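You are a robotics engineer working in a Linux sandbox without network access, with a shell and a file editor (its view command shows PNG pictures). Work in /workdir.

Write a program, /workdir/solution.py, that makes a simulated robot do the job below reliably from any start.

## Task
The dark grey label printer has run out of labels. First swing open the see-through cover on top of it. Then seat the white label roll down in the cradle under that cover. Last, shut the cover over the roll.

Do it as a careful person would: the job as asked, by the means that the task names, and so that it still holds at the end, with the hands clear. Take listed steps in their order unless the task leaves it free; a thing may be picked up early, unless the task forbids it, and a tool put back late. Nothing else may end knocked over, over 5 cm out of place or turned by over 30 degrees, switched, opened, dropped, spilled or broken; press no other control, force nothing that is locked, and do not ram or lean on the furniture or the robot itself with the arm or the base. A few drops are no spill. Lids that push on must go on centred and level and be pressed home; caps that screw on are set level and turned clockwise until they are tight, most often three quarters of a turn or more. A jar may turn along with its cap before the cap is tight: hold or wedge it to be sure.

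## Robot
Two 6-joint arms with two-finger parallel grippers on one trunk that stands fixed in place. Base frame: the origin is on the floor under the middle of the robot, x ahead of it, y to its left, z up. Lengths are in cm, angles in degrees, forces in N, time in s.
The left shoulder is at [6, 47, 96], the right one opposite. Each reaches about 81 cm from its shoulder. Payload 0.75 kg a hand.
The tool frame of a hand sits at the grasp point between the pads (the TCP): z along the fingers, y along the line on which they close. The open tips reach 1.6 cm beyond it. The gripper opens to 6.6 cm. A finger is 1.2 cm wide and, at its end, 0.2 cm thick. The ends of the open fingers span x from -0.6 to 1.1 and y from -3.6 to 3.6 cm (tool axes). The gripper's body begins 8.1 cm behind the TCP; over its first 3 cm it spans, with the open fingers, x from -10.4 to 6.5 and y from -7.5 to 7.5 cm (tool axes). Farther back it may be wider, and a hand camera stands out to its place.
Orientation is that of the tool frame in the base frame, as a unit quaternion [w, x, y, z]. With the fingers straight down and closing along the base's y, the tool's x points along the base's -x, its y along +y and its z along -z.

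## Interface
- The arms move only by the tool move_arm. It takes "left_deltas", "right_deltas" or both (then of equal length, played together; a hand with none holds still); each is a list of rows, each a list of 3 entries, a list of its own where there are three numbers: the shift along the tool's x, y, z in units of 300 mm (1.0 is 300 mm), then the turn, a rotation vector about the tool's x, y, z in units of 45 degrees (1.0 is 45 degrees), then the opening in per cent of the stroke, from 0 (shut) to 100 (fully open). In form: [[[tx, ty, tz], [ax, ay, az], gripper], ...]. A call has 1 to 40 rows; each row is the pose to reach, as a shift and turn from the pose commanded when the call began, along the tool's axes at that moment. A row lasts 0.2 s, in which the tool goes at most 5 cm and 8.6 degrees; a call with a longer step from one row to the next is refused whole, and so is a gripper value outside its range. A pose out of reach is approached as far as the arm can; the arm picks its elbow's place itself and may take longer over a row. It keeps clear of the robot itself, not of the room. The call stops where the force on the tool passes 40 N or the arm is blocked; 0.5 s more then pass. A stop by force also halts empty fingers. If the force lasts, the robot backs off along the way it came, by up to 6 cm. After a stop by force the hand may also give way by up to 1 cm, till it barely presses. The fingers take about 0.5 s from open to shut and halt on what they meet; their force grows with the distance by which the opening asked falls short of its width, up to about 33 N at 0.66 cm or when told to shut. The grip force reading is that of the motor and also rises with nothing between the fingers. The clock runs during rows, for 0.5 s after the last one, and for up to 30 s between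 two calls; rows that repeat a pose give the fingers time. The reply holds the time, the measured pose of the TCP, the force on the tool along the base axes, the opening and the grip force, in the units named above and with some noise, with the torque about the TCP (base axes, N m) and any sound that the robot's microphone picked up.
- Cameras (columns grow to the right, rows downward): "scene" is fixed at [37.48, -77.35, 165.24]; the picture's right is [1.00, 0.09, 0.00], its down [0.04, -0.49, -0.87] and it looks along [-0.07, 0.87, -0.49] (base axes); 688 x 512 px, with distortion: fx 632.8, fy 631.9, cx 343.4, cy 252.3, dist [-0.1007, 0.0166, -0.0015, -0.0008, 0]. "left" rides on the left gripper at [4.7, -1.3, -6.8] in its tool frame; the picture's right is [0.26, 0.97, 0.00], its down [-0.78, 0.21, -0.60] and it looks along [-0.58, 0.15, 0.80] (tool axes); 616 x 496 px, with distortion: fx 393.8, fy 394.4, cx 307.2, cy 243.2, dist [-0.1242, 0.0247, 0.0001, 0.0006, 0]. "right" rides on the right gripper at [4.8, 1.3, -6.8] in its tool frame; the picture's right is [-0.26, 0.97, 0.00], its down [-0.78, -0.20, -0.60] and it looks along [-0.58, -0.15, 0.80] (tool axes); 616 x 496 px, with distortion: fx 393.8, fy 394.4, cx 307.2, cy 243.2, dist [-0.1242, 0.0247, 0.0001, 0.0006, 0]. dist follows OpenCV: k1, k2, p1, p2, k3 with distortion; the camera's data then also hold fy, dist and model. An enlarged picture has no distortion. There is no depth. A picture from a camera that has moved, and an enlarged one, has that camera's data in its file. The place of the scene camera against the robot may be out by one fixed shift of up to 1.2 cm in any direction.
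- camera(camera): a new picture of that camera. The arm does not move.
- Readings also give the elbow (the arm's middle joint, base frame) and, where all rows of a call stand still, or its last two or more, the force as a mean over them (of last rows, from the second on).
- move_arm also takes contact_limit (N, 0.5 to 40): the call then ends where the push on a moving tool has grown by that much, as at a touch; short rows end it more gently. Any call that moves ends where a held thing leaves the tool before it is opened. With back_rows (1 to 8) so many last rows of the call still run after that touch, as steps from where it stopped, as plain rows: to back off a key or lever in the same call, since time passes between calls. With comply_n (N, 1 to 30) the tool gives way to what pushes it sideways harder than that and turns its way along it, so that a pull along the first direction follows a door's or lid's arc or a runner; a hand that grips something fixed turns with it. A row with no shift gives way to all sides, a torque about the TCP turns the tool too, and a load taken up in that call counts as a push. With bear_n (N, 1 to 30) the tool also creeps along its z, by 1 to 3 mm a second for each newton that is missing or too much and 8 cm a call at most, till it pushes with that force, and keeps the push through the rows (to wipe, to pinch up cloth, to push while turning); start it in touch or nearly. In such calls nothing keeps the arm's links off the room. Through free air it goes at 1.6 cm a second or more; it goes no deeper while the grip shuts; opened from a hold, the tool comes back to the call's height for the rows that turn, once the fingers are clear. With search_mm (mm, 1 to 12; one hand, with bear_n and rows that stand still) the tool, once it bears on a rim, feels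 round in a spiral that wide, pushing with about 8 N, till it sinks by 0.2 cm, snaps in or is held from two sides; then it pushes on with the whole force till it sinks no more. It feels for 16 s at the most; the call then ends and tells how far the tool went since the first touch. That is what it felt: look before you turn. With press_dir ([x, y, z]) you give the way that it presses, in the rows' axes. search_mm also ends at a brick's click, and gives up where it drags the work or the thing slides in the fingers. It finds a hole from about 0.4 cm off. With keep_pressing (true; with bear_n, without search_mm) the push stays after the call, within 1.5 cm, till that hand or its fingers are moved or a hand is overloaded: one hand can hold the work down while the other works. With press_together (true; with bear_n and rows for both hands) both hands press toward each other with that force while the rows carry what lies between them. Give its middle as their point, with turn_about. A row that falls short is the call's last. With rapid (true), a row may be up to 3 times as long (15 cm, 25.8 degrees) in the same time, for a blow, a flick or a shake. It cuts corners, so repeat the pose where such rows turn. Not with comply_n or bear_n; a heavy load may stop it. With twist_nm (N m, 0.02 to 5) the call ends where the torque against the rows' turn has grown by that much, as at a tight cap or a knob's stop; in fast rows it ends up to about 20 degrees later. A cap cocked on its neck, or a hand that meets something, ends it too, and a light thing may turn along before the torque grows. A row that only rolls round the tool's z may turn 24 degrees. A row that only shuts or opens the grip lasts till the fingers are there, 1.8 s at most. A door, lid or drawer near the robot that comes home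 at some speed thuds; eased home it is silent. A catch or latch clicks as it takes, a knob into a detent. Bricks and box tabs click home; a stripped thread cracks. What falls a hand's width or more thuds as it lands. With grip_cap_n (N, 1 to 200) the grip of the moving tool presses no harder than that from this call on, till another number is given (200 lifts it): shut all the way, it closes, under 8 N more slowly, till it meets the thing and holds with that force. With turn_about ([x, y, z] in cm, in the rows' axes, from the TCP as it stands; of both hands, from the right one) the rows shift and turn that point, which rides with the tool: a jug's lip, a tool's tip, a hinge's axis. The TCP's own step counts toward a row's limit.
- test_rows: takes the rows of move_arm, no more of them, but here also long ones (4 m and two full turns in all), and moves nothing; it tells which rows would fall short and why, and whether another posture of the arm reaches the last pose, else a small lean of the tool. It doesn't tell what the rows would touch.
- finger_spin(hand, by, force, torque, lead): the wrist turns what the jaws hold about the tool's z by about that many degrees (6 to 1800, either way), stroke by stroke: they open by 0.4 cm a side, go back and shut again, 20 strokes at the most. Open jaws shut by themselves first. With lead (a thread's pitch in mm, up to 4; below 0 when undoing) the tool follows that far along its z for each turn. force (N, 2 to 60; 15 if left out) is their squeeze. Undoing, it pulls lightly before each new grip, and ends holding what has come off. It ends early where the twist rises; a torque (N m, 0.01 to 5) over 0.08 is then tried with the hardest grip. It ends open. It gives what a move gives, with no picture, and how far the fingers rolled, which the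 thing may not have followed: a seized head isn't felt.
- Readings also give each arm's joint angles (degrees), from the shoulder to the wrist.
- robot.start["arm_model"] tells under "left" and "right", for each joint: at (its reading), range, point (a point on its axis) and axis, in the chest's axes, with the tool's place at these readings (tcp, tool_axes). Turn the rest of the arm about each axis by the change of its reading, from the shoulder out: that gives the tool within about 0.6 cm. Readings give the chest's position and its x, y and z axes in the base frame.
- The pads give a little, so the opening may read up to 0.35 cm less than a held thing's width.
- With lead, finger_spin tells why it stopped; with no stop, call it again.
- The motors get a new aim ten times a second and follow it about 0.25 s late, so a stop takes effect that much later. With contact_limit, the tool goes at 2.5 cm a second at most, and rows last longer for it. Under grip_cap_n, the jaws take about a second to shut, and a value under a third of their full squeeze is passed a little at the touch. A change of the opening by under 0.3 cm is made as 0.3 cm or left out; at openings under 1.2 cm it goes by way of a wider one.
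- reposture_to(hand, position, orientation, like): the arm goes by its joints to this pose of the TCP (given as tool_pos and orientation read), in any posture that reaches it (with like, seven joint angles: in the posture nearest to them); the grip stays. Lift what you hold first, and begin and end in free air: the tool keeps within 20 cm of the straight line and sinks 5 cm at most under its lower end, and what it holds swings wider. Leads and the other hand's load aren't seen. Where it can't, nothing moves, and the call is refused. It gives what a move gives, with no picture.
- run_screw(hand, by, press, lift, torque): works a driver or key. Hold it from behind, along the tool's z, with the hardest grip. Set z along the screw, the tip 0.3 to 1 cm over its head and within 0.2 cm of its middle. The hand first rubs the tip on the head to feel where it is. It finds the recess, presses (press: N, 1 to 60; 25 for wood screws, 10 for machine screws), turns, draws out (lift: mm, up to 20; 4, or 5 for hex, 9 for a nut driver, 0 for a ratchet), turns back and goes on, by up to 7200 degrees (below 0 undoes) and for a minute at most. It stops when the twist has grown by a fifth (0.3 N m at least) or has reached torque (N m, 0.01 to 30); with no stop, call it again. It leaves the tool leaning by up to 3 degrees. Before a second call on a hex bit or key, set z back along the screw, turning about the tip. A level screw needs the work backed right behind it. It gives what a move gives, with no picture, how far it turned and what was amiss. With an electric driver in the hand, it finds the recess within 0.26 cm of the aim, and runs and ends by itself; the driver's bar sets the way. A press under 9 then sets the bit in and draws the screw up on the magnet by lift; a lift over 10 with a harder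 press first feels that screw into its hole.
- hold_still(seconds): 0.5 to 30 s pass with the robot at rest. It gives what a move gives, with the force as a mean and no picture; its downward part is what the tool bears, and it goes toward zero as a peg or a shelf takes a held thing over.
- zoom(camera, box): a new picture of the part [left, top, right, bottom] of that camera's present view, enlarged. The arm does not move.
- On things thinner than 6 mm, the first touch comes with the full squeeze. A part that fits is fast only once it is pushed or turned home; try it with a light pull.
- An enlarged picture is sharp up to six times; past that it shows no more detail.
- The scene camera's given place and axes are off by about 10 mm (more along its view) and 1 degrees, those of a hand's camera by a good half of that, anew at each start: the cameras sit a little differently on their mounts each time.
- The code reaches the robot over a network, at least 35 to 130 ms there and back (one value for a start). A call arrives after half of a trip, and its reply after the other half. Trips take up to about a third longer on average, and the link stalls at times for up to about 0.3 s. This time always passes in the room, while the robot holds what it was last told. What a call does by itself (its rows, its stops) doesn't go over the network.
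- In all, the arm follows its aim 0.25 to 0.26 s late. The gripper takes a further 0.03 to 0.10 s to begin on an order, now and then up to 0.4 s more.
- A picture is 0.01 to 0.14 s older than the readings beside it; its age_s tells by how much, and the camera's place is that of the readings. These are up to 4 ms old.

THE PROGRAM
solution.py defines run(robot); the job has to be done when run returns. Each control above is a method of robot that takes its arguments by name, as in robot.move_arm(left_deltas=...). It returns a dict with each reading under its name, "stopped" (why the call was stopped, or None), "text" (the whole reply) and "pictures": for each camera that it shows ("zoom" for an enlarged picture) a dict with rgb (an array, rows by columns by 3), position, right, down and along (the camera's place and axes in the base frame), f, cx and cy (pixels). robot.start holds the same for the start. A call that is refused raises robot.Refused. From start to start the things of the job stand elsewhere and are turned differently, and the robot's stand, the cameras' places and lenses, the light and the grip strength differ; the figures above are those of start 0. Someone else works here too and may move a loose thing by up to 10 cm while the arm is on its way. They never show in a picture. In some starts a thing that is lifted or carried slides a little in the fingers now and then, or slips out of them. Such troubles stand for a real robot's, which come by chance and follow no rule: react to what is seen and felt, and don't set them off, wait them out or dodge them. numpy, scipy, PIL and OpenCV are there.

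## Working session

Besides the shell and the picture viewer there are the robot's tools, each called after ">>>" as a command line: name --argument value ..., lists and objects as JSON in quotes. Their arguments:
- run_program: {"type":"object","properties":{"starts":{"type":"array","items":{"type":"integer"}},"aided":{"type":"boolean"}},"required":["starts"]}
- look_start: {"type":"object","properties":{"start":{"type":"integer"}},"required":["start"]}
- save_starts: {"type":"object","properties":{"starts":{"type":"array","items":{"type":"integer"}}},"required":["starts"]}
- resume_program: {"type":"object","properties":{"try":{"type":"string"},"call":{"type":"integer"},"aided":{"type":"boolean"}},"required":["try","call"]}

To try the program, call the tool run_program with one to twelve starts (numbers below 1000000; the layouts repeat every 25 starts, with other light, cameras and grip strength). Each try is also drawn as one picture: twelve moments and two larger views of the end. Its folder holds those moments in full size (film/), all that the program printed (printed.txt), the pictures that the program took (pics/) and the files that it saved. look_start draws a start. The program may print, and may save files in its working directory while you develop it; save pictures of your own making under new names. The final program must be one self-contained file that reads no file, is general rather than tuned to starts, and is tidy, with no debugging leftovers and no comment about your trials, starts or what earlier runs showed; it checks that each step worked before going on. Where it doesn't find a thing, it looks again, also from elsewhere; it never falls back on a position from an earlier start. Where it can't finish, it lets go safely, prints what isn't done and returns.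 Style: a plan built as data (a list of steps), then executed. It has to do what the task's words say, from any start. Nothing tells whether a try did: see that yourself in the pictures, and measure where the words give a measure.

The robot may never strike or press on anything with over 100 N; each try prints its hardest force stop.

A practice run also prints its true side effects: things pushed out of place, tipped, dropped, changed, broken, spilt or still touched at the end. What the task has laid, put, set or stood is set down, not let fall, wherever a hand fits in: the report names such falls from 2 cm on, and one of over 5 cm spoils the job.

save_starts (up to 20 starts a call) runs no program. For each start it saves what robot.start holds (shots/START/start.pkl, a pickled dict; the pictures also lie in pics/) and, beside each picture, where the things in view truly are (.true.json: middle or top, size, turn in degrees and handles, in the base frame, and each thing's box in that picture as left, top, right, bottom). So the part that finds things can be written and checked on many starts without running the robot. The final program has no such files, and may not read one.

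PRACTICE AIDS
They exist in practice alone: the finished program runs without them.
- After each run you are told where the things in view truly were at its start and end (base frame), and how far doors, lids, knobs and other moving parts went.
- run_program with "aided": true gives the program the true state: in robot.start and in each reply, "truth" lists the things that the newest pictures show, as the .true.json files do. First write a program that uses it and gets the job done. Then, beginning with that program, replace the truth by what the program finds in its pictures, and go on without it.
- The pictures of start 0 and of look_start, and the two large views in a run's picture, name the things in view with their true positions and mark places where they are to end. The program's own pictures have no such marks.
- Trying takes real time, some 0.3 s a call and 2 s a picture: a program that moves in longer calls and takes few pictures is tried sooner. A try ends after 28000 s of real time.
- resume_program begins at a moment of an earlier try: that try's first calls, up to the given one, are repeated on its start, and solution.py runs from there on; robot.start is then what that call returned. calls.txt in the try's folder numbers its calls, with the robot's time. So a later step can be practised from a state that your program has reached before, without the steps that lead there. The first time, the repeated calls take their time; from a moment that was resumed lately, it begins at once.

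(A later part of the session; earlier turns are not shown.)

```bash
cd /workdir; cat > summ.py <<'E'
import json,pickle,sys,glob
for s in range(25):
    try: d=pickle.load(open(f'shots/{s}/start.pkl','rb'))
    except: continue
    th={}
    for c in ['scene','left','right']:
        for t in json.load(open(f'shots/{s}/pics/000_{c}.true.json'))['things']:
            th.setdefault(t['name'],t)
    print('---',s,'L',d['left_tool_pos'],'R',d['right_tool_pos'],'chest',d['chest position'],'cam',d['pictures']['scene']['position'], 'sh', d['arm_model']['left']['point'][1])
    for n,t in th.items():
        if 'label' in n: print('  ',{k:v for k,v in t.items() if k not in('box',)})
    print('   others',[n for n in th if 'label' not in n])
E
python3 summ.py
```

```text
--- 0 L [30.1, 29.13, 121.07] R [30.06, -47.02, 115.81] chest [0.01, -0.01, 96.0] cam [ 37.48 -77.35 165.24] sh [6.0, 47.0, 0.0]
   {'name': 'label printer roll cover', 'centre': [43.0, 6.1, 104.2], 'handles': [[43.0, 10.6, 104.3]], 'moves': 'turns', 'axis': [1.0, 0.0, 0.0], 'pivot': [43.0, 0.0, 99.0], 'now': -0.0, 'shut_open': [0.0, 90.0]}
   {'name': 'label roll', 'centre': [37.4, 44.8, 93.1], 'size': [8.0, 6.2, 6.2], 'yaw': -50.0, 'tilt': 0, 'foot_top_z': [90.0, 96.2]}
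   {'name': 'label printer roll cradle', 'top': [43.0, 4.8, 98.5], 'size': [8.4, 6.0], 'yaw': -180.0}
   {'name': 'label printer print button', 'centre': [38.5, 13.5, 98.8], 'handles': [[38.5, 13.5, 99.3]], 'moves': 'slides', 'axis': [0.0, 0.0, -1.0], 'now': -0.0, 'shut_open': [0.0, 0.4]}
   {'name': 'label printer', 'centre': [43.0, 11.7, 96.2], 'size': [17.0, 23.5, 12.5], 'yaw': -180.0, 'tilt': 0, 'foot_top_z': [90.0, 102.5]}
   others ['briquette press ram', 'folded newspaper', 'rumpled newspaper']
--- 1 L [28.91, 20.56, 121.02] R [30.07, -47.01, 115.83] chest [0.0, -0.01, 96.0] cam [ 55.84 -55.31 181.9 ] sh [6.0, 47.0, 0.0]
   {'name': 'label printer roll cover', 'centre': [48.0, 6.1, 104.2], 'handles': [[48.0, 10.6, 104.3]], 'moves': 'turns', 'axis': [1.0, 0.0, 0.0], 'pivot': [48.0, 0.0, 99.0], 'now': -0.0, 'shut_open': [0.0, 90.0]}
   {'name': 'label roll', 'centre': [35.7, 30.7, 93.1], 'size': [8.0, 6.2, 6.2], 'yaw': -27.0, 'tilt': 0, 'foot_top_z': [90.0, 96.2]}
   {'name': 'label printer roll cradle', 'top': [48.0, 4.8, 98.5], 'size': [8.4, 6.0], 'yaw': -180.0}
   {'name': 'label printer print button', 'centre': [43.5, 13.5, 98.8], 'handles': [[43.5, 13.5, 99.3]], 'moves': 'slides', 'axis': [0.0, 0.0, -1.0], 'now': -0.0, 'shut_open': [0.0, 0.4]}
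   {'name': 'label printer product dial', 'centre': [52.2, 13.0, 99.6], 'handles': [[52.2, 13.0, 100.3]], 'moves': 'turns', 'axis': [0.0, 0.0, -1.0], 'pivot': [52.2, 13.0, 98.5], 'now': 0.0, 'shut_open': [0.0, 120.0]}
   {'name': 'label printer', 'centre': [48.0, 11.7, 96.2], 'size': [17.0, 23.5, 12.5], 'yaw': -180.0, 'tilt': 0, 'foot_top_z': [90.0, 102.5]}
   {'name': 'label printer cord', 'centre': [53.3, -2.1, 92.0], 'corners': [[66.8, -3.0, 93.2], [42.0, -0.3, 92.1], [42.3, -1.4, 91.3], [66.8, -3.0, 93.2]], 'top_z': 93.2}
   others []
--- 2 L [28.37, 21.17, 121.06] R [30.07, -47.02, 115.83] chest [0.01, 0.02, 96.0] cam [ 72.15 -51.38 178.53] sh [6.0, 47.0, 0.0]
   {'name': 'label printer roll cover', 'centre': [48.0, 1.1, 104.2], 'handles': [[48.0, 5.6, 104.3]], 'moves': 'turns', 'axis': [1.0, 0.0, 0.0], 'pivot': [48.0, -5.0, 99.0], 'now': -0.0, 'shut_open': [0.0, 90.0]}
   {'name': 'label roll', 'centre': [35.9, 37.1, 93.1], 'size': [8.0, 6.2, 6.2], 'yaw': 127.0, 'tilt': 0, 'foot_top_z': [90.0, 96.2]}
   {'name': 'label printer product dial', 'centre': [52.2, 8.0, 99.6], 'handles': [[52.2, 8.0, 100.3]], 'moves': 'turns', 'axis': [0.0, 0.0, -1.0], 'pivot': [52.2, 8.0, 98.5], 'now': 0.0, 'shut_open': [0.0, 120.0]}
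   {'name': 'label printer', 'centre': [48.0, 6.7, 96.2], 'size': [17.0, 23.5, 12.5], 'yaw': -180.0, 'tilt': 0, 'foot_top_z': [90.0, 102.5]}
   others []
--- 3 L [29.74, 19.36, 121.01] R [30.06, -47.03, 115.81] chest [-0.02, 0.01, 96.01] cam [ 14.13 -71.03 169.36] sh [6.0, 47.0, 0.0]
   {'name': 'label printer roll cover', 'centre': [48.0, 6.1, 104.2], 'handles': [[48.0, 10.6, 104.3]], 'moves': 'turns', 'axis': [1.0, 0.0, 0.0], 'pivot': [48.0, 0.0, 99.0], 'now': -0.0, 'shut_open': [0.0, 90.0]}
   {'name': 'label roll', 'centre': [43.9, 44.0, 93.1], 'size': [8.0, 6.2, 6.2], 'yaw': 59.0, 'tilt': 0, 'foot_top_z': [90.0, 96.2]}
   {'name': 'label printer roll cradle', 'top': [48.0, 4.8, 98.5], 'size': [8.4, 6.0], 'yaw': -180.0}
   {'name': 'label printer print button', 'centre': [43.5, 13.5, 98.8], 'handles': [[43.5, 13.5, 99.3]], 'moves': 'slides', 'axis': [0.0, 0.0, -1.0], 'now': -0.0, 'shut_open': [0.0, 0.4]}
   {'name': 'label printer product dial', 'centre': [52.2, 13.0, 99.6], 'handles': [[52.2, 13.0, 100.3]], 'moves': 'turns', 'axis': [0.0, 0.0, -1.0], 'pivot': [52.2, 13.0, 98.5], 'now': 0.0, 'shut_open': [0.0, 120.0]}
   {'name': 'label printer', 'centre': [48.0, 11.7, 96.2], 'size': [17.0, 23.5, 12.5], 'yaw': -180.0, 'tilt': 0, 'foot_top_z': [90.0, 102.5]}
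   {'name': 'label printer cord', 'centre': [53.3, -2.1, 92.0], 'corners': [[66.8, -3.0, 93.2], [42.0, -0.3, 92.1], [42.3, -1.4, 91.3], [66.8, -3.0, 93.2]], 'top_z': 93.2}
   others []
--- 4 L [29.17, 20.1, 121.06] R [30.02, -47.04, 115.85] chest [0.01, -0.01, 96.01] cam [ 69.11 -42.32 183.63] sh [6.0, 47.0, 0.0]
   {'name': 'label printer roll cover', 'centre': [43.0, 6.1, 104.2], 'handles': [[43.0, 10.6, 104.3]], 'moves': 'turns', 'axis': [1.0, 0.0, 0.0], 'pivot': [43.0, 0.0, 99.0], 'now': -0.0, 'shut_open': [0.0, 90.0]}
   {'name': 'label roll', 'centre': [36.8, 32.1, 93.1], 'size': [8.0, 6.2, 6.2], 'yaw': -122.0, 'tilt': 0, 'foot_top_z': [90.0, 96.2]}
   {'name': 'label printer print button', 'centre': [38.5, 13.5, 98.8], 'handles': [[38.5, 13.5, 99.3]], 'moves': 'slides', 'axis': [0.0, 0.0, -1.0], 'now': -0.0, 'shut_open': [0.0, 0.4]}
   {'name': 'label printer product dial', 'centre': [47.2, 13.0, 99.6], 'handles': [[47.2, 13.0, 100.3]], 'moves': 'turns', 'axis': [0.0, 0.0, -1.0], 'pivot': [47.2, 13.0, 98.5], 'now': 0.0, 'shut_open': [0.0, 120.0]}
   {'name': 'label printer', 'centre': [43.0, 11.7, 96.2], 'size': [17.0, 23.5, 12.5], 'yaw': -180.0, 'tilt': 0, 'foot_top_z': [90.0, 102.5]}
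   {'name': 'label printer cord', 'centre': [48.3, -2.1, 92.0], 'corners': [[61.8, -3.0, 93.2], [37.0, -0.3, 92.1], [37.3, -1.4, 91.3], [61.8, -3.0, 93.2]], 'top_z': 93.2}
   others ['folded newspaper', 'rumpled newspaper']
--- 5 L [29.33, 19.95, 121.08] R [30.06, -47.01, 115.85] chest [-0.01, 0.01, 96.01] cam [ 84.32  43.78 180.03] sh [6.0, 47.0, 0.0]
   {'name': 'label printer roll cover', 'centre': [48.0, 6.1, 104.2], 'handles': [[48.0, 10.6, 104.3]], 'moves': 'turns', 'axis': [1.0, 0.0, 0.0], 'pivot': [48.0, 0.0, 99.0], 'now': -0.0, 'shut_open': [0.0, 90.0]}
   {'name': 'label roll', 'centre': [46.5, 41.9, 93.1], 'size': [8.0, 6.2, 6.2], 'yaw': -169.0, 'tilt': 0, 'foot_top_z': [90.0, 96.2]}
   {'name': 'label printer print button', 'centre': [43.5, 13.5, 98.8], 'handles': [[43.5, 13.5, 99.3]], 'moves': 'slides', 'axis': [0.0, 0.0, -1.0], 'now': -0.0, 'shut_open': [0.0, 0.4]}
   {'name': 'label printer product dial', 'centre': [52.2, 13.0, 99.6], 'handles': [[52.2, 13.0, 100.3]], 'moves': 'turns', 'axis': [0.0, 0.0, -1.0], 'pivot': [52.2, 13.0, 98.5], 'now': 0.0, 'shut_open': [0.0, 120.0]}
   {'name': 'label printer', 'centre': [48.0, 11.7, 96.2], 'size': [17.0, 23.5, 12.5], 'yaw': -180.0, 'tilt': 0, 'foot_top_z': [90.0, 102.5]}
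   {'name': 'label printer cord', 'centre': [53.3, -2.1, 92.0], 'corners': [[66.8, -3.0, 93.2], [42.0, -0.3, 92.1], [42.3, -1.4, 91.3], [66.8, -3.0, 93.2]], 'top_z': 93.2}
   others []
--- 6 L [30.04, 47.03, 115.83] R [30.04, -46.99, 115.81] chest [0.01, -0.03, 96.0] cam [ -4.32 -89.04 193.16] sh [6.0, 47.0, 0.0]
   {'name': 'label printer roll cover', 'centre': [48.0, 1.1, 104.2], 'handles': [[48.0, 5.6, 104.3]], 'moves': 'turns', 'axis': [1.0, 0.0, 0.0], 'pivot': [48.0, -5.0, 99.0], 'now': -0.0, 'shut_open': [0.0, 90.0]}
   {'name': 'label roll', 'centre': [35.6, 34.5, 93.1], 'size': [8.0, 6.2, 6.2], 'yaw': 73.0, 'tilt': 0, 'foot_top_z': [90.0, 96.2]}
   {'name': 'label printer roll cradle', 'top': [48.0, -0.2, 98.5], 'size': [8.4, 6.0], 'yaw': -180.0}
   {'name': 'label printer print button', 'centre': [43.5, 8.5, 98.8], 'handles': [[43.5, 8.5, 99.3]], 'moves': 'slides', 'axis': [0.0, 0.0, -1.0], 'now': -0.0, 'shut_open': [0.0, 0.4]}
   others ['briquette press ram']
--- 7 L [29.39, 19.82, 121.02] R [30.06, -46.98, 115.84] chest [0.01, -0.0, 96.0] cam [ 80.04 -39.29 179.24] sh [6.0, 47.0, 0.0]
   {'name': 'label printer roll cover', 'centre': [43.0, 6.1, 104.2], 'handles': [[43.0, 10.6, 104.3]], 'moves': 'turns', 'axis': [1.0, 0.0, 0.0], 'pivot': [43.0, 0.0, 99.0], 'now': -0.0, 'shut_open': [0.0, 90.0]}
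   {'name': 'label roll', 'centre': [34.6, 37.1, 93.1], 'size': [8.0, 6.2, 6.2], 'yaw': 57.0, 'tilt': 0, 'foot_top_z': [90.0, 96.2]}
   {'name': 'label printer print button', 'centre': [38.5, 13.5, 98.8], 'handles': [[38.5, 13.5, 99.3]], 'moves': 'slides', 'axis': [0.0, 0.0, -1.0], 'now': -0.0, 'shut_open': [0.0, 0.4]}
   {'name': 'label printer product dial', 'centre': [47.2, 13.0, 99.6], 'handles': [[47.2, 13.0, 100.3]], 'moves': 'turns', 'axis': [0.0, 0.0, -1.0], 'pivot': [47.2, 13.0, 98.5], 'now': 0.0, 'shut_open': [0.0, 120.0]}
   {'name': 'label printer', 'centre': [43.0, 11.7, 96.2], 'size': [17.0, 23.5, 12.5], 'yaw': -180.0, 'tilt': 0, 'foot_top_z': [90.0, 102.5]}
   {'name': 'label printer cord', 'centre': [48.3, -2.1, 92.0], 'corners': [[61.8, -3.0, 93.2], [37.0, -0.3, 92.1], [37.3, -1.4, 91.3], [61.8, -3.0, 93.2]], 'top_z': 93.2}
   others ['folded newspaper', 'rumpled newspaper']
--- 8 L [30.12, 18.75, 121.03] R [30.05, -46.99, 115.84] chest [-0.01, -0.0, 96.0] cam [ 82.33 -63.09 163.12] sh [6.0, 47.0, 0.0]
   {'name': 'label printer roll cover', 'centre': [48.0, 1.1, 104.2], 'handles': [[48.0, 5.6, 104.3]], 'moves': 'turns', 'axis': [1.0, 0.0, 0.0], 'pivot': [48.0, -5.0, 99.0], 'now': -0.0, 'shut_open': [0.0, 90.0]}
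   {'name': 'label roll', 'centre': [46.5, 32.6, 93.1], 'size': [8.0, 6.2, 6.2], 'yaw': -159.0, 'tilt': 0, 'foot_top_z': [90.0, 96.2]}
   {'name': 'label printer roll cradle', 'top': [48.0, -0.2, 98.5], 'size': [8.4, 6.0], 'yaw': -180.0}
   {'name': 'label printer print button', 'centre': [43.5, 8.5, 98.8], 'handles': [[43.5, 8.5, 99.3]], 'moves': 'slides', 'axis': [0.0, 0.0, -1.0], 'now': -0.0, 'shut_open': [0.0, 0.4]}
   {'name': 'label printer product dial', 'centre': [52.2, 8.0, 99.6], 'handles': [[52.2, 8.0, 100.3]], 'moves': 'turns', 'axis': [0.0, 0.0, -1.0], 'pivot': [52.2, 8.0, 98.5], 'now': 0.0, 'shut_open': [0.0, 120.0]}
   {'name': 'label printer', 'centre': [48.0, 6.7, 96.2], 'size': [17.0, 23.5, 12.5], 'yaw': -180.0, 'tilt': 0, 'foot_top_z': [90.0, 102.5]}
   {'name': 'label printer cord', 'centre': [53.3, -7.1, 92.0], 'corners': [[66.8, -8.0, 93.2], [42.0, -5.3, 92.1], [42.3, -6.4, 91.3], [66.8, -8.0, 93.2]], 'top_z': 93.2}
   others []
--- 9 L [27.59, 22.27, 121.07] R [30.05, -46.96, 115.83] chest [-0.01, 0.02, 96.0] cam [ 76.16  47.   175.69] sh [6.0, 47.0, 0.0]
   {'name': 'label printer roll cover', 'centre': [48.0, 6.1, 104.2], 'handles': [[48.0, 10.6, 104.3]], 'moves': 'turns', 'axis': [1.0, 0.0, 0.0], 'pivot': [48.0, 0.0, 99.0], 'now': -0.0, 'shut_open': [0.0, 90.0]}
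   {'name': 'label roll', 'centre': [50.1, 33.5, 93.1], 'size': [8.0, 6.2, 6.2], 'yaw': -172.0, 'tilt': 0, 'foot_top_z': [90.0, 96.2]}
   {'name': 'label printer print button', 'centre': [43.5, 13.5, 98.8], 'handles': [[43.5, 13.5, 99.3]], 'moves': 'slides', 'axis': [0.0, 0.0, -1.0], 'now': -0.0, 'shut_open': [0.0, 0.4]}
   {'name': 'label printer product dial', 'centre': [52.2, 13.0, 99.6], 'handles': [[52.2, 13.0, 100.3]], 'moves': 'turns', 'axis': [0.0, 0.0, -1.0], 'pivot': [52.2, 13.0, 98.5], 'now': 0.0, 'shut_open': [0.0, 120.0]}
   {'name': 'label printer', 'centre': [48.0, 11.7, 96.2], 'size': [17.0, 23.5, 12.5], 'yaw': -180.0, 'tilt': 0, 'foot_top_z': [90.0, 102.5]}
   others []
--- 10 L [28.13, 21.57, 121.05] R [30.05, -47.02, 115.81] chest [0.01, -0.01, 96.02] cam [ 75.84  49.46 180.35] sh [6.0, 47.0, 0.0]
   {'name': 'label printer roll cover', 'centre': [43.0, 6.1, 104.2], 'handles': [[43.0, 10.6, 104.3]], 'moves': 'turns', 'axis': [1.0, 0.0, 0.0], 'pivot': [43.0, 0.0, 99.0], 'now': -0.0, 'shut_open': [0.0, 90.0]}
   {'name': 'label roll', 'centre': [43.3, 41.8, 93.1], 'size': [8.0, 6.2, 6.2], 'yaw': 113.0, 'tilt': 0, 'foot_top_z': [90.0, 96.2]}
   {'name': 'label printer print button', 'centre': [38.5, 13.5, 98.8], 'handles': [[38.5, 13.5, 99.3]], 'moves': 'slides', 'axis': [0.0, 0.0, -1.0], 'now': -0.0, 'shut_open': [0.0, 0.4]}
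   {'name': 'label printer product dial', 'centre': [47.2, 13.0, 99.6], 'handles': [[47.2, 13.0, 100.3]], 'moves': 'turns', 'axis': [0.0, 0.0, -1.0], 'pivot': [47.2, 13.0, 98.5], 'now': 0.0, 'shut_open': [0.0, 120.0]}
   {'name': 'label printer', 'centre': [43.0, 11.7, 96.2], 'size': [17.0, 23.5, 12.5], 'yaw': -180.0, 'tilt': 0, 'foot_top_z': [90.0, 102.5]}
   {'name': 'label printer cord', 'centre': [48.3, -2.1, 92.0], 'corners': [[61.8, -3.0, 93.2], [37.0, -0.3, 92.1], [37.3, -1.4, 91.3], [61.8, -3.0, 93.2]], 'top_z': 93.2}
   others ['folded newspaper', 'rumpled newspaper']
--- 11 L [29.96, 19.02, 121.01] R [30.01, -47.02, 115.89] chest [0.01, -0.01, 96.01] cam [ 86.04  25.88 179.99] sh [6.0, 47.0, 0.0]
   {'name': 'label printer roll cover', 'centre': [48.0, 1.1, 104.2], 'handles': [[48.0, 5.6, 104.3]], 'moves': 'turns', 'axis': [1.0, 0.0, 0.0], 'pivot': [48.0, -5.0, 99.0], 'now': -0.0, 'shut_open': [0.0, 90.0]}
   {'name': 'label roll', 'centre': [51.8, 29.5, 93.1], 'size': [8.0, 6.2, 6.2], 'yaw': -7.0, 'tilt': 3, 'foot_top_z': [89.8, 96.4]}
   {'name': 'label printer print button', 'centre': [43.5, 8.5, 98.8], 'handles': [[43.5, 8.5, 99.3]], 'moves': 'slides', 'axis': [0.0, 0.0, -1.0], 'now': -0.0, 'shut_open': [0.0, 0.4]}
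   {'name': 'label printer product dial', 'centre': [52.2, 8.0, 99.6], 'handles': [[52.2, 8.0, 100.3]], 'moves': 'turns', 'axis': [0.0, 0.0, -1.0], 'pivot': [52.2, 8.0, 98.5], 'now': 0.0, 'shut_open': [0.0, 120.0]}
   {'name': 'label printer', 'centre': [48.0, 6.7, 96.2], 'size': [17.0, 23.5, 12.5], 'yaw': -180.0, 'tilt': 0, 'foot_top_z': [90.0, 102.5]}
   others []
--- 12 L [30.36, 18.29, 120.9] R [30.03, -46.97, 115.87] chest [0.0, -0.0, 96.01] cam [ 81.29  40.54 174.97] sh [6.0, 47.0, 0.0]
   {'name': 'label printer roll cover', 'centre': [43.0, 1.1, 104.2], 'handles': [[43.0, 5.6, 104.3]], 'moves': 'turns', 'axis': [1.0, 0.0, 0.0], 'pivot': [43.0, -5.0, 99.0], 'now': -0.0, 'shut_open': [0.0, 90.0]}
   {'name': 'label roll', 'centre': [43.8, 33.9, 93.1], 'size': [8.0, 6.2, 6.2], 'yaw': 42.0, 'tilt': 0, 'foot_top_z': [90.0, 96.2]}
   {'name': 'label printer print button', 'centre': [38.5, 8.5, 98.8], 'handles': [[38.5, 8.5, 99.3]], 'moves': 'slides', 'axis': [0.0, 0.0, -1.0], 'now': -0.0, 'shut_open': [0.0, 0.4]}
   {'name': 'label printer product dial', 'centre': [47.2, 8.0, 99.6], 'handles': [[47.2, 8.0, 100.3]], 'moves': 'turns', 'axis': [0.0, 0.0, -1.0], 'pivot': [47.2, 8.0, 98.5], 'now': 0.0, 'shut_open': [0.0, 120.0]}
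   {'name': 'label printer', 'centre': [43.0, 6.7, 96.2], 'size': [17.0, 23.5, 12.5], 'yaw': -180.0, 'tilt': 0, 'foot_top_z': [90.0, 102.5]}
   {'name': 'label printer cord', 'centre': [48.3, -7.1, 92.0], 'corners': [[61.8, -8.0, 93.2], [37.0, -5.3, 92.1], [37.3, -6.4, 91.3], [61.8, -8.0, 93.2]], 'top_z': 93.2}
   others ['folded newspaper', 'rumpled newspaper', 'briquette press ram']
--- 13 L [29.8, 29.43, 121.09] R [30.1, -46.99, 115.81] chest [-0.02, -0.01, 96.01] cam [ 77.   -41.55 185.81] sh [6.0, 47.0, 0.0]
   {'name': 'label printer roll cover', 'centre': [43.0, 6.1, 104.2], 'handles': [[43.0, 10.6, 104.3]], 'moves': 'turns', 'axis': [1.0, 0.0, 0.0], 'pivot': [43.0, 0.0, 99.0], 'now': -0.0, 'shut_open': [0.0, 90.0]}
   {'name': 'label roll', 'centre': [42.3, 45.8, 93.1], 'size': [8.0, 6.2, 6.2], 'yaw': 160.0, 'tilt': 0, 'foot_top_z': [90.0, 96.2]}
   {'name': 'label printer print button', 'centre': [38.5, 13.5, 98.8], 'handles': [[38.5, 13.5, 99.3]], 'moves': 'slides', 'axis': [0.0, 0.0, -1.0], 'now': -0.0, 'shut_open': [0.0, 0.4]}
   {'name': 'label printer product dial', 'centre': [47.2, 13.0, 99.6], 'handles': [[47.2, 13.0, 100.3]], 'moves': 'turns', 'axis': [0.0, 0.0, -1.0], 'pivot': [47.2, 13.0, 98.5], 'now': 0.0, 'shut_open': [0.0, 120.0]}
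   {'name': 'label printer', 'centre': [43.0, 11.7, 96.2], 'size': [17.0, 23.5, 12.5], 'yaw': -180.0, 'tilt': 0, 'foot_top_z': [90.0, 102.5]}
   others ['briquette press ram', 'folded newspaper', 'rumpled newspaper']
--- 14 L [28.99, 20.3, 121.07] R [30.07, -46.97, 115.81] chest [0.0, -0.01, 95.99] cam [ 81.41  38.62 182.39] sh [6.0, 47.0, 0.0]
   {'name': 'label printer roll cover', 'centre': [48.0, 6.1, 104.2], 'handles': [[48.0, 10.6, 104.3]], 'moves': 'turns', 'axis': [1.0, 0.0, 0.0], 'pivot': [48.0, 0.0, 99.0], 'now': -0.0, 'shut_open': [0.0, 90.0]}
   {'name': 'label roll', 'centre': [35.9, 42.0, 93.1], 'size': [8.0, 6.2, 6.2], 'yaw': -34.0, 'tilt': 0, 'foot_top_z': [90.0, 96.2]}
   {'name': 'label printer print button', 'centre': [43.5, 13.5, 98.8], 'handles': [[43.5, 13.5, 99.3]], 'moves': 'slides', 'axis': [0.0, 0.0, -1.0], 'now': -0.0, 'shut_open': [0.0, 0.4]}
   {'name': 'label printer product dial', 'centre': [52.2, 13.0, 99.6], 'handles': [[52.2, 13.0, 100.3]], 'moves': 'turns', 'axis': [0.0, 0.0, -1.0], 'pivot': [52.2, 13.0, 98.5], 'now': 0.0, 'shut_open': [0.0, 120.0]}
   {'name': 'label printer', 'centre': [48.0, 11.7, 96.2], 'size': [17.0, 23.5, 12.5], 'yaw': -180.0, 'tilt': 0, 'foot_top_z': [90.0, 102.5]}
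   {'name': 'label printer cord', 'centre': [53.3, -2.1, 92.0], 'corners': [[66.8, -3.0, 93.2], [42.0, -0.3, 92.1], [42.3, -1.4, 91.3], [66.8, -3.0, 93.2]], 'top_z': 93.2}
   others []
--- 15 L [30.21, 18.65, 121.0] R [30.07, -46.98, 115.83] chest [0.01, -0.0, 96.01] cam [ 75.79  50.38 167.89] sh [6.0, 47.0, 0.0]
   {'name': 'label printer roll cover', 'centre': [48.0, 6.1, 104.2], 'handles': [[48.0, 10.6, 104.3]], 'moves': 'turns', 'axis': [1.0, 0.0, 0.0], 'pivot': [48.0, 0.0, 99.0], 'now': -0.0, 'shut_open': [0.0, 90.0]}
   {'name': 'label roll', 'centre': [39.8, 32.7, 93.1], 'size': [8.0, 6.2, 6.2], 'yaw': -12.0, 'tilt': 0, 'foot_top_z': [90.0, 96.2]}
   {'name': 'label printer print button', 'centre': [43.5, 13.5, 98.8], 'handles': [[43.5, 13.5, 99.3]], 'moves': 'slides', 'axis': [0.0, 0.0, -1.0], 'now': -0.0, 'shut_open': [0.0, 0.4]}
   {'name': 'label printer product dial', 'centre': [52.2, 13.0, 99.6], 'handles': [[52.2, 13.0, 100.3]], 'moves': 'turns', 'axis': [0.0, 0.0, -1.0], 'pivot': [52.2, 13.0, 98.5], 'now': 0.0, 'shut_open': [0.0, 120.0]}
   {'name': 'label printer', 'centre': [48.0, 11.7, 96.2], 'size': [17.0, 23.5, 12.5], 'yaw': -180.0, 'tilt': 0, 'foot_top_z': [90.0, 102.5]}
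   {'name': 'label printer cord', 'centre': [53.3, -2.1, 92.0], 'corners': [[66.8, -3.0, 93.2], [42.0, -0.3, 92.1], [42.3, -1.4, 91.3], [66.8, -3.0, 93.2]], 'top_z': 93.2}
   others []
--- 16 L [29.68, 19.42, 121.0] R [30.02, -47.03, 115.83] chest [-0.0, -0.0, 95.99] cam [ 81.53  27.03 186.62] sh [6.0, 47.0, 0.0]
   {'name': 'label printer roll cover', 'centre': [43.0, 6.1, 104.2], 'handles': [[43.0, 10.6, 104.3]], 'moves': 'turns', 'axis': [1.0, 0.0, 0.0], 'pivot': [43.0, 0.0, 99.0], 'now': -0.0, 'shut_open': [0.0, 90.0]}
   {'name': 'label roll', 'centre': [40.5, 40.8, 93.1], 'size': [8.0, 6.2, 6.2], 'yaw': -149.0, 'tilt': 0, 'foot_top_z': [90.0, 96.2]}
   {'name': 'label printer print button', 'centre': [38.5, 13.5, 98.8], 'handles': [[38.5, 13.5, 99.3]], 'moves': 'slides', 'axis': [0.0, 0.0, -1.0], 'now': -0.0, 'shut_open': [0.0, 0.4]}
   {'name': 'label printer product dial', 'centre': [47.2, 13.0, 99.6], 'handles': [[47.2, 13.0, 100.3]], 'moves': 'turns', 'axis': [0.0, 0.0, -1.0], 'pivot': [47.2, 13.0, 98.5], 'now': 0.0, 'shut_open': [0.0, 120.0]}
   {'name': 'label printer', 'centre': [43.0, 11.7, 96.2], 'size': [17.0, 23.5, 12.5], 'yaw': -180.0, 'tilt': 0, 'foot_top_z': [90.0, 102.5]}
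   {'name': 'label printer cord', 'centre': [48.3, -2.1, 92.0], 'corners': [[61.8, -3.0, 93.2], [37.0, -0.3, 92.1], [37.3, -1.4, 91.3], [61.8, -3.0, 93.2]], 'top_z': 93.2}
   others ['folded newspaper', 'rumpled newspaper']
--- 17 L [30.28, 18.49, 120.89] R [30.03, -47.02, 115.84] chest [-0.0, -0.02, 96.02] cam [ 86.02  41.32 180.38] sh [6.0, 47.0, 0.0]
   {'name': 'label printer roll cover', 'centre': [48.0, 1.1, 104.2], 'handles': [[48.0, 5.6, 104.3]], 'moves': 'turns', 'axis': [1.0, 0.0, 0.0], 'pivot': [48.0, -5.0, 99.0], 'now': -0.0, 'shut_open': [0.0, 90.0]}
   {'name': 'label roll', 'centre': [46.0, 41.1, 93.1], 'size': [8.0, 6.2, 6.2], 'yaw': -115.0, 'tilt': 0, 'foot_top_z': [90.0, 96.2]}
   {'name': 'label printer roll cradle', 'top': [48.0, -0.2, 98.5], 'size': [8.4, 6.0], 'yaw': -180.0}
   {'name': 'label printer print button', 'centre': [43.5, 8.5, 98.8], 'handles': [[43.5, 8.5, 99.3]], 'moves': 'slides', 'axis': [0.0, 0.0, -1.0], 'now': -0.0, 'shut_open': [0.0, 0.4]}
   {'name': 'label printer product dial', 'centre': [52.2, 8.0, 99.6], 'handles': [[52.2, 8.0, 100.3]], 'moves': 'turns', 'axis': [0.0, 0.0, -1.0], 'pivot': [52.2, 8.0, 98.5], 'now': 0.0, 'shut_open': [0.0, 120.0]}
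   {'name': 'label printer', 'centre': [48.0, 6.7, 96.2], 'size': [17.0, 23.5, 12.5], 'yaw': -180.0, 'tilt': 0, 'foot_top_z': [90.0, 102.5]}
   {'name': 'label printer cord', 'centre': [53.3, -7.1, 92.0], 'corners': [[66.8, -8.0, 93.2], [42.0, -5.3, 92.1], [42.3, -6.4, 91.3], [66.8, -8.0, 93.2]], 'top_z': 93.2}
   others []
--- 18 L [31.04, 28.14, 121.09] R [30.09, -47.03, 115.85] chest [0.01, -0.01, 96.01] cam [ 59.44 -50.34 186.11] sh [6.0, 47.0, 0.0]
   {'name': 'label printer roll cover', 'centre': [43.0, 11.1, 104.2], 'handles': [[43.0, 15.6, 104.3]], 'moves': 'turns', 'axis': [1.0, 0.0, 0.0], 'pivot': [43.0, 5.0, 99.0], 'now': -0.0, 'shut_open': [0.0, 90.0]}
   {'name': 'label roll', 'centre': [32.2, 44.9, 93.1], 'size': [8.0, 6.2, 6.2], 'yaw': 31.0, 'tilt': 0, 'foot_top_z': [90.0, 96.2]}
   {'name': 'label printer print button', 'centre': [38.5, 18.5, 98.8], 'handles': [[38.5, 18.5, 99.3]], 'moves': 'slides', 'axis': [0.0, 0.0, -1.0], 'now': -0.0, 'shut_open': [0.0, 0.4]}
   {'name': 'label printer product dial', 'centre': [47.2, 18.0, 99.6], 'handles': [[47.2, 18.0, 100.3]], 'moves': 'turns', 'axis': [0.0, 0.0, -1.0], 'pivot': [47.2, 18.0, 98.5], 'now': 0.0, 'shut_open': [0.0, 120.0]}
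   {'name': 'label printer', 'centre': [43.0, 16.7, 96.2], 'size': [17.0, 23.5, 12.5], 'yaw': -180.0, 'tilt': 0, 'foot_top_z': [90.0, 102.5]}
   {'name': 'label printer cord', 'centre': [48.3, 2.9, 92.0], 'corners': [[61.8, 2.0, 93.2], [37.0, 4.7, 92.1], [37.3, 3.6, 91.3], [61.8, 2.0, 93.2]], 'top_z': 93.2}
   others ['rumpled newspaper', 'folded newspaper', 'briquette press ram']
--- 19 L [27.72, 22.09, 121.05] R [30.06, -46.98, 115.8] chest [-0.0, -0.02, 96.0] cam [ 60.07 -74.77 164.4 ] sh [6.0, 47.0, 0.0]
   {'name': 'label printer roll cover', 'centre': [48.0, 6.1, 104.2], 'handles': [[48.0, 10.6, 104.3]], 'moves': 'turns', 'axis': [1.0, 0.0, 0.0], 'pivot': [48.0, 0.0, 99.0], 'now': -0.0, 'shut_open': [0.0, 90.0]}
   {'name': 'label roll', 'centre': [49.6, 33.4, 93.1], 'size': [8.0, 6.2, 6.2], 'yaw': 153.0, 'tilt': 0, 'foot_top_z': [90.0, 96.2]}
   {'name': 'label printer roll cradle', 'top': [48.0, 4.8, 98.5], 'size': [8.4, 6.0], 'yaw': -180.0}
   {'name': 'label printer print button', 'centre': [43.5, 13.5, 98.8], 'handles': [[43.5, 13.5, 99.3]], 'moves': 'slides', 'axis': [0.0, 0.0, -1.0], 'now': -0.0, 'shut_open': [0.0, 0.4]}
   {'name': 'label printer product dial', 'centre': [52.2, 13.0, 99.6], 'handles': [[52.2, 13.0, 100.3]], 'moves': 'turns', 'axis': [0.0, 0.0, -1.0], 'pivot': [52.2, 13.0, 98.5], 'now': 0.0, 'shut_open': [0.0, 120.0]}
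   {'name': 'label printer', 'centre': [48.0, 11.7, 96.2], 'size': [17.0, 23.5, 12.5], 'yaw': -180.0, 'tilt': 0, 'foot_top_z': [90.0, 102.5]}
   others []
```

```bash
cd /workdir; mkdir -p v; cat > mont.py <<'E'
import sys,pickle,numpy as np,cv2
def sheet(ims,cols,out,scale=1.0):
    ims=[cv2.resize(i,None,fx=scale,fy=scale,interpolation=cv2.INTER_AREA) if scale!=1 else i for i in ims]
    h=max(i.shape[0] for i in ims);w=max(i.shape[1] for i in ims)
    rows=(len(ims)+cols-1)//cols
    S=np.zeros((rows*h,cols*w,3),np.uint8)
    for k,i in enumerate(ims):
        S[k//cols*h:k//cols*h+i.shape[0],k%cols*w:k%cols*w+i.shape[1]]=i
    cv2.imwrite(out,S[:,:,::-1])
if __name__=='__main__':
    for g in range(0,20,6):
        ims=[]
        for s in range(g,min(g+6,20)):
            d=pickle.load(open(f'shots/{s}/start.pkl','rb'))
            i=d['pictures']['scene']['rgb'].copy()
            cv2.putText(i,str(s),(10,30),0,1,(255,255,0),2)
            ims.append(i)
        sheet(ims,3,f'v/scene{g}.png')
E
python3 mont.py
```

```text
(no output)
```

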